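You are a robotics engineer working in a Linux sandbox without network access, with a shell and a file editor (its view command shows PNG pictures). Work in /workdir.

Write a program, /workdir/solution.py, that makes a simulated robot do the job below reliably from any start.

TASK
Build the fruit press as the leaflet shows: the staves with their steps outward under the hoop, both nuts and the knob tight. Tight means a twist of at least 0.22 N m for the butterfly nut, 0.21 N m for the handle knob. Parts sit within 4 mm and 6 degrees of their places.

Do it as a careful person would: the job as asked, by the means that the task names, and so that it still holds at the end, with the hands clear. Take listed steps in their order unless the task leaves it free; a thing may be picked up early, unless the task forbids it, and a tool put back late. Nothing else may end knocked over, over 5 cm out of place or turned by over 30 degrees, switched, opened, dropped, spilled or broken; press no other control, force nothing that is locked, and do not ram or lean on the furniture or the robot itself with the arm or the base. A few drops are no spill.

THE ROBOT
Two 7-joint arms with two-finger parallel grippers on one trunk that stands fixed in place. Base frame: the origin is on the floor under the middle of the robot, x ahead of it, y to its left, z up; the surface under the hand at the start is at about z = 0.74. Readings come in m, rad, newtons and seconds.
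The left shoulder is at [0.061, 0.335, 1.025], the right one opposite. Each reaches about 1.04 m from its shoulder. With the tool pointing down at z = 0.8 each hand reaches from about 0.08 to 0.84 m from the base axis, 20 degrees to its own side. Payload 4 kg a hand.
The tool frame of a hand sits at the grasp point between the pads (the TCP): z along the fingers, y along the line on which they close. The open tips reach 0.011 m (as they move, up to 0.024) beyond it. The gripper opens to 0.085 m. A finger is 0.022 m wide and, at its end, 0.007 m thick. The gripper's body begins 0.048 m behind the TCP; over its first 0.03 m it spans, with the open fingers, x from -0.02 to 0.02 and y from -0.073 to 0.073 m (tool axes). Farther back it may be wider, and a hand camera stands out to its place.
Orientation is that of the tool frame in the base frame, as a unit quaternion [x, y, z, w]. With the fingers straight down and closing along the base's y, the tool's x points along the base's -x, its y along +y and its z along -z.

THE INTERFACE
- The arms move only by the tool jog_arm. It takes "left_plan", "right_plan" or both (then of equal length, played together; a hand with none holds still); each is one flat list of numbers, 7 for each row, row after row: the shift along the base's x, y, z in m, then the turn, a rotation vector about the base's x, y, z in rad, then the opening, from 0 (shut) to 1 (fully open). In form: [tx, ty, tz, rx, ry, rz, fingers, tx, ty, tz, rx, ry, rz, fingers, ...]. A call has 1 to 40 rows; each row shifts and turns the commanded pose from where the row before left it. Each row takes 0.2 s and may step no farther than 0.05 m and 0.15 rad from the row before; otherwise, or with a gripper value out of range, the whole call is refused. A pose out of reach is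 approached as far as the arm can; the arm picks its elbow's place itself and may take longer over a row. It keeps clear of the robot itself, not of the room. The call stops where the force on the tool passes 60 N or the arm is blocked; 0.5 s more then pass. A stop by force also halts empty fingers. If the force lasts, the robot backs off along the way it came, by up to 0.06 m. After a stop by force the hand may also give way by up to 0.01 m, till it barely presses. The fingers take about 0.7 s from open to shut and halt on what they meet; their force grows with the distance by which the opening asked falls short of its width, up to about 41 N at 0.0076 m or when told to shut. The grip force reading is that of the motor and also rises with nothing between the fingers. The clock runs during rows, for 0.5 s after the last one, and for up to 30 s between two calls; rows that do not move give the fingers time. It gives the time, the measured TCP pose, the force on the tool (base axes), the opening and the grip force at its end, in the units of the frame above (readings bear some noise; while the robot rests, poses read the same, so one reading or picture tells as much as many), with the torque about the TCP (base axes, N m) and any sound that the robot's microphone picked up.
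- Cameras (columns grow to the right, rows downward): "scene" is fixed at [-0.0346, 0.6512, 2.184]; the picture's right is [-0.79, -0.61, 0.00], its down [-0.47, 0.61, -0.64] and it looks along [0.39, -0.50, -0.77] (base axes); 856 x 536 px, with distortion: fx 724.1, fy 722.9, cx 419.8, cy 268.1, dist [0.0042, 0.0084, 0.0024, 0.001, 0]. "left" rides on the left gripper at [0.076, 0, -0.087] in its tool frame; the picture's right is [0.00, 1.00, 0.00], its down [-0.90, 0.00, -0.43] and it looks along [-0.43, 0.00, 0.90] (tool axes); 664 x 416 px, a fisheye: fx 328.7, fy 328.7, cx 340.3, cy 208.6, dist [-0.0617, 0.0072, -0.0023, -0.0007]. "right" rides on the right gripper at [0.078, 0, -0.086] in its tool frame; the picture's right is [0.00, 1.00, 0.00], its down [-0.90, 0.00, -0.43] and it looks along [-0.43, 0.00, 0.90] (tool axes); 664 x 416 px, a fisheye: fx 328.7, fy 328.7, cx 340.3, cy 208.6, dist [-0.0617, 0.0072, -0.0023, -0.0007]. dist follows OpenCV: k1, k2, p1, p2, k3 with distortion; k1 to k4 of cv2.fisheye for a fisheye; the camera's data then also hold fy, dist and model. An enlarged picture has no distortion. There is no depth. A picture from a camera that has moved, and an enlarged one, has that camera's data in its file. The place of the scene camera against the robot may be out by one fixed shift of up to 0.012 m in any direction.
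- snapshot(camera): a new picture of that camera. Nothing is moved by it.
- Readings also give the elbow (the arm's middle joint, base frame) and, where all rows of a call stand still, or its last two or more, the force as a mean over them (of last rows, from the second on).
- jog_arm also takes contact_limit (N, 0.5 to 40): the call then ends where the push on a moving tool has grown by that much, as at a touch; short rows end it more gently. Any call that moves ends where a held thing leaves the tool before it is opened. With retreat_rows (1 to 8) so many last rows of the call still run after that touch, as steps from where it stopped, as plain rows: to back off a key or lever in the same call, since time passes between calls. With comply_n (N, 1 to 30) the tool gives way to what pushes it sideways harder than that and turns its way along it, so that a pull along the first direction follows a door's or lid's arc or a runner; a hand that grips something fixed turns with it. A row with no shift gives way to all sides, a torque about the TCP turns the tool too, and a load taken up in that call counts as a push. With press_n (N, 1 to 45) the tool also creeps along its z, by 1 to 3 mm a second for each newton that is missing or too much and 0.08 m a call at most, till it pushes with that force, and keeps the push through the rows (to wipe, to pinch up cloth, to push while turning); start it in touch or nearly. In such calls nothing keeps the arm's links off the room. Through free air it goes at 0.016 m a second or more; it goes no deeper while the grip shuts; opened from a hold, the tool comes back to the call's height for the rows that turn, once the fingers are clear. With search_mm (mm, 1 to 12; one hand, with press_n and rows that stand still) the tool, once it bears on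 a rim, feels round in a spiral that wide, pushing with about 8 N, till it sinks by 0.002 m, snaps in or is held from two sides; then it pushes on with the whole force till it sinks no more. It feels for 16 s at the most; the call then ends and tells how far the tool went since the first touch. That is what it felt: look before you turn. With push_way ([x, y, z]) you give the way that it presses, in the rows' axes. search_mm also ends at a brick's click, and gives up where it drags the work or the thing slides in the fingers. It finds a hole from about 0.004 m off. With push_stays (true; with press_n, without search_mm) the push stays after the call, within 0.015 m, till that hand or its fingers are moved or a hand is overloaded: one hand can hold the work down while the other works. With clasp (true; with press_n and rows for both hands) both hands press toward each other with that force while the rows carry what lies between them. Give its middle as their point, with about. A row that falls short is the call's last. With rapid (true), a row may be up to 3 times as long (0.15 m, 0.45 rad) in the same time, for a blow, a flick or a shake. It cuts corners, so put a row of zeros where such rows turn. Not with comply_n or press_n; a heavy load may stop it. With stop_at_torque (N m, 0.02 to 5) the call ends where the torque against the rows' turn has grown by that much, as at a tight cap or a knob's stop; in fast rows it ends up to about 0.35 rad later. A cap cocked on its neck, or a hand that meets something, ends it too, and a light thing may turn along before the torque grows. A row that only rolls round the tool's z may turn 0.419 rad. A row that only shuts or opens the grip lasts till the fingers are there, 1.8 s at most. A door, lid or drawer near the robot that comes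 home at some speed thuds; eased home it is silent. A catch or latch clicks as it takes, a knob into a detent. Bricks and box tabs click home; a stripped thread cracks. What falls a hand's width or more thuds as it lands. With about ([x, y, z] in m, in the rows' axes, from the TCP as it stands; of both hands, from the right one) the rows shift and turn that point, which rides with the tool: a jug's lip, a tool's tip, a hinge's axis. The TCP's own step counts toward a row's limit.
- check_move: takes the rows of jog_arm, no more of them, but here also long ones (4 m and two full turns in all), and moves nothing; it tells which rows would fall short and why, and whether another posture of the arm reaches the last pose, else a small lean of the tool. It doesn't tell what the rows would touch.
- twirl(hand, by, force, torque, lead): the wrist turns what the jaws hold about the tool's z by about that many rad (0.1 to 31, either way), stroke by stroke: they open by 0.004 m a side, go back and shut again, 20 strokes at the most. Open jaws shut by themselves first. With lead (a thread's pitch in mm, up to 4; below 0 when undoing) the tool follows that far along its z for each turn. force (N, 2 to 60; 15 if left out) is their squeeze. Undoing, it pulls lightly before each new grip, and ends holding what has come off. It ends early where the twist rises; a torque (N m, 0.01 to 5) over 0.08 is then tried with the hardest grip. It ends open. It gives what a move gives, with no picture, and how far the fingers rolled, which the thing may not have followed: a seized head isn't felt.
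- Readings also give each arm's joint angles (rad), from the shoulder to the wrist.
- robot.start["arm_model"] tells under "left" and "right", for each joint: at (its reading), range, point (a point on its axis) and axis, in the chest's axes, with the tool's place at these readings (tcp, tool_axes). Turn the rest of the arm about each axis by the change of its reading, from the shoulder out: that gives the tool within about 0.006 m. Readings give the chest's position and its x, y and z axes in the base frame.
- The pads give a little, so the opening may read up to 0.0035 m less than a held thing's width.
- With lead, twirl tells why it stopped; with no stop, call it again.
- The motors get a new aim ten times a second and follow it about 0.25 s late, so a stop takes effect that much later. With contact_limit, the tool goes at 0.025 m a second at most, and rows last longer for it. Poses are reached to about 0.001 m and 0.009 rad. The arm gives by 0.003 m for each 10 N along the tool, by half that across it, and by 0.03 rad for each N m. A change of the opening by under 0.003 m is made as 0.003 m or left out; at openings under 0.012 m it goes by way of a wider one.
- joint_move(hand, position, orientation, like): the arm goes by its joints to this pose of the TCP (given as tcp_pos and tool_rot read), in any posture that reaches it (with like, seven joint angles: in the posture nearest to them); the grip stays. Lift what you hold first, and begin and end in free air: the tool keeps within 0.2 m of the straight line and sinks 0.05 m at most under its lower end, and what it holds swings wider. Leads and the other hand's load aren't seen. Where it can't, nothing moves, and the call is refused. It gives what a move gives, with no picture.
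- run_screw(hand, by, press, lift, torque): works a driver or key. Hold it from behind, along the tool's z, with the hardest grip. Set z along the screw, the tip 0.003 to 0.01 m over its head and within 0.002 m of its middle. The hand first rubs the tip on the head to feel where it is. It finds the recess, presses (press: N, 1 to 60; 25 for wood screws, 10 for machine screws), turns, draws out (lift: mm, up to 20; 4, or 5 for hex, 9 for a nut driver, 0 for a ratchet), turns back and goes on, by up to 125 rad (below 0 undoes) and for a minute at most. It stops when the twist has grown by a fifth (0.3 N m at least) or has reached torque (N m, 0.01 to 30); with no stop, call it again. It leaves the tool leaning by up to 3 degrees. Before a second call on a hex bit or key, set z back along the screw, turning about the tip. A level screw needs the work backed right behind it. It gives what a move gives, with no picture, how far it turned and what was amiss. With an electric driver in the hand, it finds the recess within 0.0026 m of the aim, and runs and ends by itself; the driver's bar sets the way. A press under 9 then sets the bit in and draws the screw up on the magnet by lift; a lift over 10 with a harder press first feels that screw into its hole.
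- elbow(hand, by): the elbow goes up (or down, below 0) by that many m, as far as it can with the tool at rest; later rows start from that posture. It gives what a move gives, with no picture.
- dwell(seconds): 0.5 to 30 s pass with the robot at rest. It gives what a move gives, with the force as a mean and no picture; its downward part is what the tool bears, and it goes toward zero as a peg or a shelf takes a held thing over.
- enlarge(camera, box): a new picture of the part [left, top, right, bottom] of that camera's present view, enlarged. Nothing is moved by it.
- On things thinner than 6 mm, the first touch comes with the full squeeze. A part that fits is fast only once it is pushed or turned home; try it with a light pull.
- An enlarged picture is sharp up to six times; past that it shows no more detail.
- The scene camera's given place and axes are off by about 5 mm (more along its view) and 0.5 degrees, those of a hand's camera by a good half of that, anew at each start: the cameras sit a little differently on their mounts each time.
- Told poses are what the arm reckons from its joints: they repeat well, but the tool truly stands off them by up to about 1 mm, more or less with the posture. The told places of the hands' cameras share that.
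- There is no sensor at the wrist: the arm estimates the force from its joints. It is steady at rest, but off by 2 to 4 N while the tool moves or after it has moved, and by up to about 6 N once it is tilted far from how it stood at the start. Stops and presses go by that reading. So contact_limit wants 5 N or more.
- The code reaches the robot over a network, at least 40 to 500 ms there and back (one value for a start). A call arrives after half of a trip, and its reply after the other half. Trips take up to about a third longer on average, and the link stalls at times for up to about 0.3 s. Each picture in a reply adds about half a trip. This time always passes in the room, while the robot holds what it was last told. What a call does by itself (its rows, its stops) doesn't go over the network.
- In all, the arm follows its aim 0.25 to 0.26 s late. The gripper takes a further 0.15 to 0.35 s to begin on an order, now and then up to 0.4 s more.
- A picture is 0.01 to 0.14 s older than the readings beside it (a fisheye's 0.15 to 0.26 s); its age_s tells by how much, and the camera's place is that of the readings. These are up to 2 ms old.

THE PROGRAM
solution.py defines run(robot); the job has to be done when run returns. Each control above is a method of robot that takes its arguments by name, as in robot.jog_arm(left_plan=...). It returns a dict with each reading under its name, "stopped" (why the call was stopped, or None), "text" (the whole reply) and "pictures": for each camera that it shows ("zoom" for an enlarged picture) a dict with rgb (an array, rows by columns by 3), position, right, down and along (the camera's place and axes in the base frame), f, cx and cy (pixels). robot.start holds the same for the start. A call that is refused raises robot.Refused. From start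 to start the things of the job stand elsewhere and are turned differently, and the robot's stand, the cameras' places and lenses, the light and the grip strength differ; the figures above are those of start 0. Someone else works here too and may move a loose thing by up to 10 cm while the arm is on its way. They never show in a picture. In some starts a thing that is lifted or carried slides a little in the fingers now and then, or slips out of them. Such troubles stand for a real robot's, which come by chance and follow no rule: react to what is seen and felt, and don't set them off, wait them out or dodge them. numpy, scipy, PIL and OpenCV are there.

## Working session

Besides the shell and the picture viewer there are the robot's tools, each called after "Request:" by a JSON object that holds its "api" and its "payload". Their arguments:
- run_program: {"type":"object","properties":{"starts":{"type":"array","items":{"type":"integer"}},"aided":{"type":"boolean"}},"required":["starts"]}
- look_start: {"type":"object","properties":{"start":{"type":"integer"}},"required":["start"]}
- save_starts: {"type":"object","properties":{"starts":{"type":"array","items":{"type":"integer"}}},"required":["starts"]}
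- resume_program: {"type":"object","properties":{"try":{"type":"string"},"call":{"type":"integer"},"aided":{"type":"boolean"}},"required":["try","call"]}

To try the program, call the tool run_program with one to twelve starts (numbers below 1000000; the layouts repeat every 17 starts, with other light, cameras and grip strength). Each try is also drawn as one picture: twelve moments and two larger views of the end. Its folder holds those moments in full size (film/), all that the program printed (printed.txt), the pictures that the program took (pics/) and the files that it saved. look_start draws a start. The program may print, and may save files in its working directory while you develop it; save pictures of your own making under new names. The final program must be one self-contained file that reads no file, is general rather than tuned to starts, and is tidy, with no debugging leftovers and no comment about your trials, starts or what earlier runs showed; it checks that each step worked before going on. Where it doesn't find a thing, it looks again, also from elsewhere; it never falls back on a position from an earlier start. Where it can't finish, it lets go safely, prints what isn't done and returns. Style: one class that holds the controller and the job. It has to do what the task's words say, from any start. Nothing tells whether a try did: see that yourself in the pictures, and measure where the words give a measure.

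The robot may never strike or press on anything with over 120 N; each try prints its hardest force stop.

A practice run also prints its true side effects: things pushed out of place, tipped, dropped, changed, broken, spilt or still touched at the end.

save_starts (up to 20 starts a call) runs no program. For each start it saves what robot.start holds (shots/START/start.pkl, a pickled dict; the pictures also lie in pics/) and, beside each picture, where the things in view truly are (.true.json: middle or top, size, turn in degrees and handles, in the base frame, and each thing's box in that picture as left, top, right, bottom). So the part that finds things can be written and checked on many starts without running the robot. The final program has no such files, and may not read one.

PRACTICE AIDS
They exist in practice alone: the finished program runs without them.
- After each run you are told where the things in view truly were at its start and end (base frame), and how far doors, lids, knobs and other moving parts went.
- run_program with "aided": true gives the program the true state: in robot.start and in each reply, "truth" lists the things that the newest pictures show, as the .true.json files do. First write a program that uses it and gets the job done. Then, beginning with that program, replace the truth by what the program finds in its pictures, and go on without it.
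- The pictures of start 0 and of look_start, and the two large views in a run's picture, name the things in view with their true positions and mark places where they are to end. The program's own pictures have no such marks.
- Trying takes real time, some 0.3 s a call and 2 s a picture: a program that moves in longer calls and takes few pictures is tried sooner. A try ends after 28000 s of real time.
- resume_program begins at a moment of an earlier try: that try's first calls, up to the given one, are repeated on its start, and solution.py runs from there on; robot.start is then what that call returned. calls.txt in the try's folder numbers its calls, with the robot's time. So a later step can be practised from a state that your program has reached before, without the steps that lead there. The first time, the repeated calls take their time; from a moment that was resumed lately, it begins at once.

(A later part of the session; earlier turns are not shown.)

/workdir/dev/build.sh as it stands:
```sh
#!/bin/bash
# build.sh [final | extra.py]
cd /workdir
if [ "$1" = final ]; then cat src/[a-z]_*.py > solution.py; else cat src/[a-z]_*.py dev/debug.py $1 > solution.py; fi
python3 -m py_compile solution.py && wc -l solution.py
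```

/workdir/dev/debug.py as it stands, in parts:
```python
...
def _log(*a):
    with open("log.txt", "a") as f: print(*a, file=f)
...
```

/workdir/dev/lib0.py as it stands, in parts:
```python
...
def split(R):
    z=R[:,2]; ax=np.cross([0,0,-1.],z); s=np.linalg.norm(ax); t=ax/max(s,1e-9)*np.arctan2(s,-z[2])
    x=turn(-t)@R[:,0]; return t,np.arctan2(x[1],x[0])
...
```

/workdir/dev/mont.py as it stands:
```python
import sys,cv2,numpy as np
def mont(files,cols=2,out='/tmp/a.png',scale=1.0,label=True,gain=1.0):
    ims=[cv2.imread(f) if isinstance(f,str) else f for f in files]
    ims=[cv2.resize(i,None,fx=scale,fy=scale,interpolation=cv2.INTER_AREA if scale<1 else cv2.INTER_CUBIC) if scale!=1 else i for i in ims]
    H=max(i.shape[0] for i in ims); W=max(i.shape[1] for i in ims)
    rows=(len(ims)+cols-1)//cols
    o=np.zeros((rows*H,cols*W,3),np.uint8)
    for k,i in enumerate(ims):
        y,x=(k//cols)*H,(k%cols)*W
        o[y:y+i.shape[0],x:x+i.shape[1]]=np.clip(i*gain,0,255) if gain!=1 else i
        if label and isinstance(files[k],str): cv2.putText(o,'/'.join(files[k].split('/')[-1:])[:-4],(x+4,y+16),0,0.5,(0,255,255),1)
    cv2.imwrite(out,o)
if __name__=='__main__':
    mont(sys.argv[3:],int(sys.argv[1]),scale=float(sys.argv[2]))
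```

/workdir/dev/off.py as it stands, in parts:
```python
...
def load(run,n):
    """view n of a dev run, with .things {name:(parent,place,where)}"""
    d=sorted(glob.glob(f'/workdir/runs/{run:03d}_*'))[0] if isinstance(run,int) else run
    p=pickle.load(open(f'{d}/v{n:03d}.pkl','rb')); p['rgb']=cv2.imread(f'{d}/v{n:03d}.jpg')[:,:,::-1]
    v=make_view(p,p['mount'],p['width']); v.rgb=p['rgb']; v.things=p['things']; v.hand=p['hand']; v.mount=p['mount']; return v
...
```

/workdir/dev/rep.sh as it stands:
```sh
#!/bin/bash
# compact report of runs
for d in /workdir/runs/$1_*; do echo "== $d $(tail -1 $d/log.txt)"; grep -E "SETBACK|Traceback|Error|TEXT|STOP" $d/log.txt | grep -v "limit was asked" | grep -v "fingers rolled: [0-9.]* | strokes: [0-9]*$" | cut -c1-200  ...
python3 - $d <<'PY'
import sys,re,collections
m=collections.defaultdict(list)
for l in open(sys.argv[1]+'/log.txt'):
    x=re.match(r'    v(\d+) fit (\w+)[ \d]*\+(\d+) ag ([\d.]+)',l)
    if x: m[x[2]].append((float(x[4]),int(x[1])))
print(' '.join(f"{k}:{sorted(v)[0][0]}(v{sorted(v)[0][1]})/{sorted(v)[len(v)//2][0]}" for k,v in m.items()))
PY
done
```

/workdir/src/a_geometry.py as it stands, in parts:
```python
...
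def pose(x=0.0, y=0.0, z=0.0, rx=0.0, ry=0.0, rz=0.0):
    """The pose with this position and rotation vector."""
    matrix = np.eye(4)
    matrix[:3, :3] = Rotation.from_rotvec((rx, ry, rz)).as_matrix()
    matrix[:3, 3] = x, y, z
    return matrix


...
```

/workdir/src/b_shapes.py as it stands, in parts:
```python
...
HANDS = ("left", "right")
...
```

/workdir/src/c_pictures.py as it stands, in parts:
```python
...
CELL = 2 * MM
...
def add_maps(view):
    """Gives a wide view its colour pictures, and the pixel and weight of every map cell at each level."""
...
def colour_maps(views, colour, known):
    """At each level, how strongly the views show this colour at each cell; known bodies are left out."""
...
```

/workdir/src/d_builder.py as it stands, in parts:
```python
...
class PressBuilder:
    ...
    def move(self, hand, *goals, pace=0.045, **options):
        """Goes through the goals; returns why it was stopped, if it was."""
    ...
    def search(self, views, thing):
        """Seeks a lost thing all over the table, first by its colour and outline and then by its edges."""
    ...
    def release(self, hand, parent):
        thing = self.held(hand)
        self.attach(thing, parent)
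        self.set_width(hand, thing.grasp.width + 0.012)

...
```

```bash
cd /workdir
dev/rep.sh 022 6 | grep -v "^hoop\|^basin\|^nut\|^handle\|^rack" | cut -c1-170; dev/rep.sh 022 0 | grep ":0\.[0-4][0-9]*(" | sed -E 's/ [a-z]+:0\.[5-9][0-9]*\(v[0-9]+\)\/[0-9.]+//g' | cut -c1-150
```

```text
== /workdir/runs/022_start35 real 973 {'jog_arm': 769.2, 'enlarge': 155.6, 'snapshot': 11.8}
s1.2 s0.3 s1.7 s0.3 s1.3 s0.9 s0.4 s0.6 s1.3 s1.2 h0.7 b-0.7 n7.2 n7.9 h0.3 k7.8 
== /workdir/runs/022_start36 real 931 {'jog_arm': 743.0, 'enlarge': 121.9, 'snapshot': 30.8}
    SETBACK the right hand fell short
    SETBACK the right hand fell short
    SETBACK the right hand fell short
    SETBACK the right hand fell short
s0.3 s0.9 s1.0 s1.3 s1.0 s0.9 s1.2 s1.8 s0.9 s0.7 h0.5 b0.2 n8.3 n8.6 h0.3 k8.3 
== /workdir/runs/022_start37 real 915 {'jog_arm': 732.9, 'enlarge': 131.2, 'snapshot': 19.6}
    SETBACK the nut 1 is not where it was
s0.8 s1.1 s1.0 s1.6 s1.4 s1.1 s1.7 s0.6 s1.3 s0.7 h0.9 b-1.0 n7.1 n6.8 h0.2 k7.4 
== /workdir/runs/022_start38 real 890 {'jog_arm': 703.5, 'enlarge': 144.1, 'snapshot': 11.2}
s1.7 s1.8 s1.4 s1.7 s1.1 s1.5 s1.4 s1.5 s1.1 s0.9 h1.0 b-0.4 n7.2 n5.7 h-0.7 k7.8 
== /workdir/runs/022_start39 real 932 {'jog_arm': 750.2, 'enlarge': 142.4, 'snapshot': 10.5}
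#264 t560 jog_a r n3 {'press_n': 8, 'search_mm': 5, 'push_way': [0, 0, -1]} [0.4128, 0.0665, 0.9404] F [1.6, 2.0, 0.7] w 0.038 q7 -0.354 el 1.36 STOP in row 3 (right hand
      TEXT right joints allow a turn about the tool's z of: [3.665, -4.014] | the right tool went since the first touch: [-0.0023, -0.0029, -0.0003] | stopped in row 3 (r
s0.7 s1.3 s0.1 s1.4 s1.3 s1.0 s1.0 s1.4 s0.9 s1.0 h0.5 b-1.1 n14.0 n6.7 n7.5 h-0.3 k7.0 
== /workdir/runs/022_start40 real 862 {'jog_arm': 689.8, 'enlarge': 125.8, 'snapshot': 17.2}
    SETBACK the fingers missed the hoop
s1.3 s1.1 s1.5 s1.1 s1.2 s1.1 s1.0 s1.4 s1.5 s1.2 h1.0 b-0.8 n6.7 n6.5 h-0.5 k7.6 
== /workdir/runs/022_start41 real 939 {'jog_arm': 764.0, 'enlarge': 136.1, 'snapshot': 11.4}
#263 t519 jog_a r n3 {'press_n': 14, 'search_mm': 5, 'push_way': [0, 0, -1]} [0.5608, 0.0021, 0.9068] F [1.5, 0.5, -1.7] w 0.0319 q7 0.628 el 1.29 STOP in row 3 (right ha
      TEXT right joints allow a turn about the tool's z of: [4.363, -2.618] | the right tool went since the first touch: [-0.0009, -0.0005, -0.0164] | stopped in row 3 (r
s1.2 s1.8 s0.7 s2.1 s1.6 s1.0 s0.8 s1.3 s-0.4 s1.2 h0.8 b29.4 b-0.1 n6.5 n6.8 h-0.5 k8.5 
== /workdir/runs/022_start43 real 825 {'jog_arm': 656.5, 'enlarge': 124.5, 'snapshot': 10.4}
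s1.0 s1.3 s1.4 s1.1 s0.9 s1.4 s0.5 s1.1 s1.2 s1.0 h0.3 b-0.6 n6.5 n6.6 h0.9 k7.6 
== /workdir/runs/022_start44 real 807 {'jog_arm': 651.9, 'enlarge': 120.9, 'snapshot': 8.4}
#260 t434 jog_a r n3 {'press_n': 14, 'search_mm': 5, 'push_way': [0, 0, -1]} [0.6034, -0.0247, 0.9073] F [0.0, 1.3, -0.1] w 0.0319 q7 -1.335 el 1.27 STOP in row 3 (right 
      TEXT right joints allow a turn about the tool's z of: [1.92, -4.712] | the right tool went since the first touch: [-0.0004, -0.0027, -0.0314] | stopped in row 3 (ri
s2.8 s1.9 s1.1 s1.1 s2.0 s0.1 s0.8 s1.0 s1.3 s1.1 h-0.4 b36.8 b0.7 n6.7 n6.6 h0.1 k7.9 
== /workdir/runs/022_start45 real 889 {'jog_arm': 678.6, 'enlarge': 96.0, 'snapshot': 64.3}
      TEXT left joints allow a turn about the tool's z of: [4.189, -3.316] | the left tool went since the first touch: [-0.0033, 0.0002, -0.0017]
    SETBACK the stave 1 left the fingers
#211 t436 jog_a l n1  [0.5757, 0.066, 0.8708] F [2.3, -2.7, 2.5] w 0.0 q7 -1.941 el 1.32 STOP in row 1 (left hand): the held thing left the tool; the commanded pose is no
    SETBACK no stave was found
    SETBACK the stave 1 is not where it was
    SETBACK no stave was found
s1.0 s0.8 s0.5 s0.5 s0.9 s1.1 s6.1 s4.4 s1.1 s0.9 
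== /workdir/runs/022_start46 real 1026 {'jog_arm': 813.5, 'enlarge': 156.7, 'snapshot': 19.6}
#257 t550 jog_a r n3 {'press_n': 14, 'search_mm': 5, 'push_way': [0, 0, -1]} [0.5658, -0.0009, 0.9054] F [0.7, -1.2, 0.6] w 0.032 q7 -0.679 el 1.31 STOP in row 3 (right h
      TEXT right joints allow a turn about the tool's z of: [2.793, -4.189] | the right tool went since the first touch: [0.0002, -0.0008, -0.0311] | stopped in row 3 (ri
    SETBACK the knob is not where it was
s0.8 s0.3 s1.2 s0.9 s0.3 s0.8 s0.6 s1.5 s1.2 s1.3 h0.2 b30.0 b-0.7 n6.0 n7.4 h0.1 k6.9 
== /workdir/runs/022_start48 real 955 {'jog_arm': 764.1, 'enlarge': 151.4, 'snapshot': 9.8}
s0.8 s0.7 s1.2 s1.8 s1.4 s1.2 s1.1 s0.6 s1.8 s1.2 h0.7 b-0.3 n6.5 n6.7 h0.5 k7.8 
handle:0.76(v103)/0.85 stave:0.32(v36)/0.68
basin:0.59(v114)/0.79 stave:0.2(v36)/0.68
nut:0.0(v15)/0.86 stave:0.32(v27)/0.72 knob:0.46(v107)/0.92
basin:0.59(v61)/0.78 stave:0.4(v43)/0.74
rack:0.88(v58)/0.93 stave:0.36(v13)/0.7
basin:0.51(v99)/0.8 stave:0.39(v43)/0.67
basin:0.44(v101)/0.77 stave:0.31(v30)/0.67
rack:0.85(v59)/0.92 stave:0.39(v50)/0.71
basin:0.54(v72)/0.73 stave:0.34(v24)/0.61
basin:0.69(v52)/0.8 stave:0.3(v18)/0.69
basin:0.53(v84)/0.73 stave:0.37(v18)/0.67 knob:0.0(v100)/0.89
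rack:0.81(v43)/0.93 stave:0.35(v43)/0.7 basin:0.47(v89)/0.79
```

```bash
cd /workdir && grep -B5 -m1 SETBACK runs/022_start36/log.txt | cut -c1-170; grep -B2 SETBACK runs/022_start36/log.txt | tail -8| cut -c1-170; echo; grep -B8 -m1 SETBACK runs/022_start40/log.txt | cut -c1-170;  grep SURVEY runs/022_start40/log.txt | grep -o "'hoop[^]]*]"; echo; grep -B6 -m1 SETBACK runs/022_start45/log.txt | cut -c1-250; grep SURVEY runs/022_start45/log.txt | grep -o "'stave 1[^]]*]"
```

```text
    v15 fit basin+0 ag 0.86 n 1225 d [-0.   0.2  0.4  0.  -0.1  1.1]
#30 t66 jog_a r n3 {'contact_limit': 12} [0.5827, -0.0413, 0.7731] F [0.7, 0.1, 0.4] w 0.0631 q7 -0.581 el 1.23 
#31 t68 jog_a r n1  [0.5823, -0.0409, 0.7735] F [0.1, 0.5, 0.2] w 0.0437 q7 -0.595 el 1.23 
#32 t71 jog_a r n10  [0.5323, 0.0111, 0.7718] F [7.6, -7.0, 0.3] w 0.0426 q7 -0.728 el 1.24 
#33 t73 jog_a r n1  [0.5322, 0.0111, 0.7718] F [0.1, 0.2, 0.4] w 0.0581 q7 -0.726 el 1.24 
    SETBACK the right hand fell short
--
#62 t125 jog_a r n5  [0.5203, 0.0149, 0.7736] F [9.9, -6.6, 2.6] w 0.0433 q7 -0.684 el 1.25 
#63 t126 jog_a r n1  [0.5203, 0.0148, 0.7736] F [0.5, 0.2, 1.8] w 0.0581 q7 -0.684 el 1.25 
    SETBACK the right hand fell short
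--
#65 t128 jog_a r n1  [0.5203, 0.0148, 0.7736] F [0.4, 0.3, 1.7] w 0.0581 q7 -0.684 el 1.25 
#66 t134 jog_a r n25  [0.4122, -0.4735, 1.08] F [0.0, 1.6, 0.4] w 0.0581 q7 -1.215 el 1.44 
    SETBACK the right hand fell short

    v68 fit hoop+0 ag 0.95 n 228 d [ 0.3  1.8 -1.4  0.  -0.  -1.8]
#221 t401 jog_a l n7  [0.5058, 0.3514, 0.865] F [0.3, -1.0, 1.9] w 0.0319 q7 0.998 el 1.36 
    v69 fit hoop+0 ag 0.68 n 180 d [ 0.9 -0.5  0.1 -0.  -0.  12.5]
#223 t404 jog_a l n6  [0.5063, 0.3516, 0.8018] F [1.5, -1.0, 1.8] w 0.0319 q7 0.927 el 1.33 
    v70 fit hoop+0 ag 0.97 n 167 d [ -0.9   0.3  -1.   -0.    0.  -12.1]
#225 t406 jog_a l n3 {'contact_limit': 12} [0.5065, 0.352, 0.7663] F [0.6, -1.2, 0.1] w 0.0319 q7 0.881 el 1.32 
#226 t408 jog_a l n1  [0.5065, 0.3518, 0.7661] F [1.2, -1.5, 0.6] w 0.0 q7 0.874 el 1.32 
#227 t409 jog_a l n1  [0.5065, 0.3518, 0.7662] F [1.2, -1.5, 0.7] w 0.0319 q7 0.874 el 1.32 
    SETBACK the fingers missed the hoop
'hoop': [0.517, 0.276, 0.158]
'hoop': [0.484, 0.355, 0.151]

    v63 fit stave 1+0 ag 0.44 n 130 d [-0.   0.   0.  -0.1  0.  -0.1]
#206 t430 jog_a l n6  [0.5752, 0.0656, 0.8856] F [-0.4, -2.6, 1.5] w 0.0241 q7 -1.953 el 1.32 
    v64 fit rack 1+1 ag 0.90 n 219 d [ 0.2  0.1  0.2 -0.8  0.2  0.5]
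#208 t433 jog_a l n3 {'contact_limit': 12} [0.5749, 0.066, 0.8506] F [-0.8, -2.6, 1.5] w 0.0241 q7 -1.934 el 1.31 
#209 t434 jog_a l n1  [0.5749, 0.0659, 0.851] F [-0.9, -2.5, 1.5] w 0.0064 q7 -1.934 el 1.31 
#210 t436 jog_a l n2  [0.576, 0.0661, 0.8708] F [1.8, -2.6, 2.4] w 0.0 q7 -1.941 el 1.32 
    SETBACK the stave 1 left the fingers
'stave 1': [0.523, 0.579, 0.018]
'stave 1': [0.524, 0.579, 0.014]
'stave 1': [0.524, 0.579, 0.012]
```

```bash
cd /workdir && grep -E "^ *(30|31|32|33|34) " runs/022_start36/calls.txt | cut -c1-400; head -3 runs/022_start36/calls.txt | cut -c1-200; grep -A12 -m1 SETBACK runs/022_start36/log.txt | cut -c1-140 | head -5; python3 - <<'EOF'
import re,glob,numpy as np
A=[]
for f in glob.glob('/workdir/runs/02[12]_*/log.txt'):
    L=open(f).read().split('\n')
    for i,l in enumerate(L):
        if ' fit rack' in l and ' fit stave' in L[i+1] and ' fit stave' in L[i+2]:
            A.append([float(re.search(r'ag ([\d.]+)',x)[1]) for x in L[i+1:i+3]])
A=np.array(A); print(len(A),np.sort(A[:,0])[:8],np.sort(A[:,1])[-8:],np.sort(A[:,0]-A[:,1])[:8])
EOF
for d in runs/02[12]_*; do grep -A1 -E "contact_limit': 12" $d/log.txt | grep -E "w 0.04[2-5]" -A0 >/dev/null; grep -m1 -B1 -A2 -E "n[0-9]+  \[.*0\.7[67].\] F .* w 0.04[1-5].*" $d/log.txt | tail -2 | cut -c1-110 | head -1; done
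```

```text
30 66.2 s jog_arm
31 68.2 s jog_arm
32 71.0 s jog_arm
33 72.7 s jog_arm
34 73.6 s jog_arm
1 8.4 s jog_arm
2 17.0 s jog_arm
3 17.2 s enlarge
    SETBACK the right hand fell short
#34 t74 jog_a l n1  [0.4502, 0.4697, 1.0799] F [-1.9, 0.2, -0.7] w 0.0851 q7 -1.175 el 1.43 
#35 t74 jog_a r n1  [0.5323, 0.0111, 0.7718] F [0.2, 0.2, 0.4] w 0.0581 q7 -0.726 el 1.24 
#36 t80 jog_a r n25  [0.4134, -0.4723, 1.0818] F [0.4, 0.3, 1.0] w 0.0581 q7 -1.229 el 1.44 
    SETBACK the right hand fell short
150 [0.5  0.69 0.74 0.78 0.79 0.81 0.81 0.81] [0.57 0.57 0.58 0.59 0.6  0.62 0.63 0.65] [0.2  0.24 0.24 0.29 0.3  0.31 0.31 0.32]
#67 t133 jog_a l n13  [0.5179, -0.0834, 0.772] F [8.8, 4.8, 0.5] w 0.0423 q7 -0.567 el 1.22 
```

```bash
cd /workdir && cat > dev/x.py <<'EOF'
def MAIN(b):
    r = b.robot
    _log(b.reading["right_joint angles"], b.reading["right_elbow"], b.reading["right_tcp_pos"], b.reading["right_tool_rot"])
    plan = [-0.01, 0.01, 0, 0, 0, 0, 0] * 8
    _log(r.check_move(right_plan=plan)["text"])
    b.opening["right"] = 0
    for k in range(3):
        b.move("right", pose(-0.02, 0.02) @ b.tool["right"], pace=0.012)
        _log(b.last["text"])
    _log({h: [j["range"] for j in r.start["arm_model"][h]["joints"]] for h in HANDS} if "arm_model" in r.start else "")
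EOF
dev/build.sh dev/x.py; python3 -c "
import pickle; s=pickle.load(open('shots/0/start.pkl','rb')); print(s['arm_model']['right'])"
```

```text
1403 solution.py
{'at': [0.5058, 0.39636, 0.97285, 1.53205, -0.33091, 1.38701, -2.64993], 'range': [[-3.05433, 3.05433], [-2.19911, 2.19911], [-3.05433, 3.05433], [0.03491, 2.53073], [-3.05433, 3.05433], [-2.04204, 2.04204], [-3.05433, 3.05433]], 'point': [[0.06, -0.33, -0.1284], [0.0626, -0.3347, 0.0], [0.1367, -0.3009, 0.1941], [0.2103, -0.2561, 0.3861], [0.3935, -0.3473, 0.3463], [0.4855, -0.3963, 0.3271], [0.4858, -0.3962, 0.1596]], 'axis': [[0.0, 0.0, 1.0], [-0.4845, 0.8748, 0.0], [-0.3377, -0.187, -0.9225], [0.3943, 0.8618, -0.319], [-0.8671, 0.4639, 0.1814], [0.4718, 0.8817, 0.0004], [-0.0015, 0.0003, 1.0]], 'slides': [False, False, False, False, False, False, False], 'tcp': [0.486, -0.3962, 0.0176], 'tool_axes': [[-1.0, -0.0003, -0.0015], [-0.0003, 1.0, -0.0003], [0.0015, -0.0003, -1.0]]}
```

Request:
{"api": "resume_program", "payload": {"try": "022_start36", "call": 31}}

```text
start 36: the program ran to its end; ended at 75 s after 6 calls; force stops 0; side effects: press basin is still touched; picture: runs/023_start36/film.png
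truly, at the start (base frame, m): press basin middle [0.61, -0.085, 0.829], turned 161.0 degrees; stave middle [0.642, 0.247, 0.796], turned 83.0 degrees; stave middle [0.638, 0.211, 0.796], turned 83.0 degrees; stave middle [0.634, 0.175, 0.796], turned 83.0 degrees; stave middle [0.629, 0.14, 0.796], turned 83.0 degrees; stave middle [0.625, 0.104, 0.796], turned 83.0 degrees; stave middle [0.726, 0.242, 0.796], turned 93.0 degrees; stave middle [0.728, 0.206, 0.796], turned 93.0 degrees; stave middle [0.73, 0.17, 0.796], turned 93.0 degrees; stave middle [0.732, 0.134, 0.796], turned 93.0 degrees; stave middle [0.734, 0.098, 0.796], turned 93.0 degrees; hoop middle [0.496, 0.15, 0.748], turned -93.0 degrees; press beam middle [0.717, -0.399, 0.796], turned -101.0 degrees; press handle middle [0.55, -0.433, 0.746], turned 140.0 degrees; butterfly nut middle [0.435, -0.468, 0.75], turned -147.0 degrees; butterfly nut middle [0.43, -0.113, 0.75], turned 34.0 degrees
truly, at the end (base frame, m): press basin middle [0.557, -0.031, 0.829], turned 166.0 degrees; stave middle [0.642, 0.247, 0.796], turned 83.0 degrees; stave middle [0.638, 0.211, 0.796], turned 83.0 degrees; stave middle [0.634, 0.175, 0.796], turned 83.0 degrees; stave middle [0.629, 0.14, 0.796], turned 83.0 degrees; stave middle [0.625, 0.104, 0.796], turned 83.0 degrees; stave middle [0.726, 0.242, 0.796], turned 93.0 degrees; stave middle [0.728, 0.206, 0.796], turned 93.0 degrees; stave middle [0.73, 0.17, 0.796], turned 93.0 degrees; stave middle [0.732, 0.134, 0.796], turned 93.0 degrees; stave middle [0.734, 0.098, 0.796], turned 93.0 degrees; hoop middle [0.496, 0.15, 0.748], turned -93.0 degrees; press beam middle [0.717, -0.399, 0.796], turned -101.0 degrees; press handle middle [0.55, -0.433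, 0.746], turned 140.0 degrees; butterfly nut middle [0.435, -0.468, 0.75], turned -147.0 degrees; butterfly nut middle [0.43, -0.113, 0.75], turned 34.0 degrees
art else "")
                                  ~~~~~~~~~~~~~~~~~~~~~~~^^^^^^^^^^
KeyError: 'joints'
```

```bash
cd /workdir && grep -v -E "^(left_|chest|time|right_(moment|width|grip|tool))" runs/023_start36/log.txt | cut -c1-400
```

```text
[0.19, 1.077, -0.693, 1.22, 0.695, 1.086, -0.595] [0.4231, -0.2669, 1.2281] [0.5821, -0.041, 0.7733] [0.985, 0.172, -0.002, 0.003]
every row is in reach
#1 t71 jog_a r n6  [0.5688, -0.0289, 0.773] F [7.9, -8.0, -0.1] w 0.0429 q7 -0.63 el 1.23 
right_tcp_pos: [0.5688, -0.0289, 0.773]
right_contact_force: [7.9, -8.0, -0.1]
right_joint angles: [0.22, 1.061, -0.684, 1.257, 0.7, 1.063, -0.63]
right_elbow: [0.4179, -0.2569, 1.234]
right joints allow a turn about the tool's z of: [3.491, -3.84]
#2 t73 jog_a r n6  [0.5492, -0.009, 0.7721] F [9.0, -7.1, 0.0] w 0.0426 q7 -0.682 el 1.24 
right_tcp_pos: [0.5492, -0.009, 0.7721]
right_contact_force: [9.0, -7.1, 0.0]
right_joint angles: [0.265, 1.049, -0.674, 1.283, 0.696, 1.047, -0.682]
right_elbow: [0.4122, -0.2409, 1.238]
right joints allow a turn about the tool's z of: [3.491, -4.014]
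#3 t75 jog_a r n6  [0.5283, 0.0118, 0.7717] F [7.1, -6.7, 0.8] w 0.0426 q7 -0.735 el 1.24 
right_tcp_pos: [0.5283, 0.0118, 0.7717]
right_contact_force: [7.1, -6.7, 0.8]
right_joint angles: [0.314, 1.038, -0.667, 1.306, 0.689, 1.035, -0.735]
right_elbow: [0.4048, -0.2249, 1.242]
right joints allow a turn about the tool's z of: [3.316, -4.014]
Traceback (most recent call last):
  File "solution.py", line 1390, in run
    try: MAIN(b)
         ~~~~^^^
  File "solution.py", line 1403, in MAIN
    _log({h: [j["range"] for j in r.start["arm_model"][h]["joints"]] for h in HANDS} if "arm_model" in r.start else "")
                                  ~~~~~~~~~~~~~~~~~~~~~~~^^^^^^^^^^
KeyError: 'joints'

real 10 {'jog_arm': 9.7}
```

```bash
cd /workdir
cat > dev/t5.py <<'EOF'
from off import *
out=[]
for d in sorted(glob.glob('/workdir/runs/02[12]_*'))[::2]:
    vs=[add_maps(load(d,n)) for n in range(7,13)]
    m=colour_maps(vs,'warm',[])[0]
    im=cv2.cvtColor((m[::-1,::-1]*255).astype(np.uint8),cv2.COLOR_GRAY2BGR)
    for y in (-.6,-.5,.5): cv2.line(im,(int((.64-y)/CELL),0),(int((.64-y)/CELL),30),(0,255,0))
    out.append(im)
mont(out,3,scale=.7)
EOF
cd dev && python3 t5.py
```

```text
(no output)
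```

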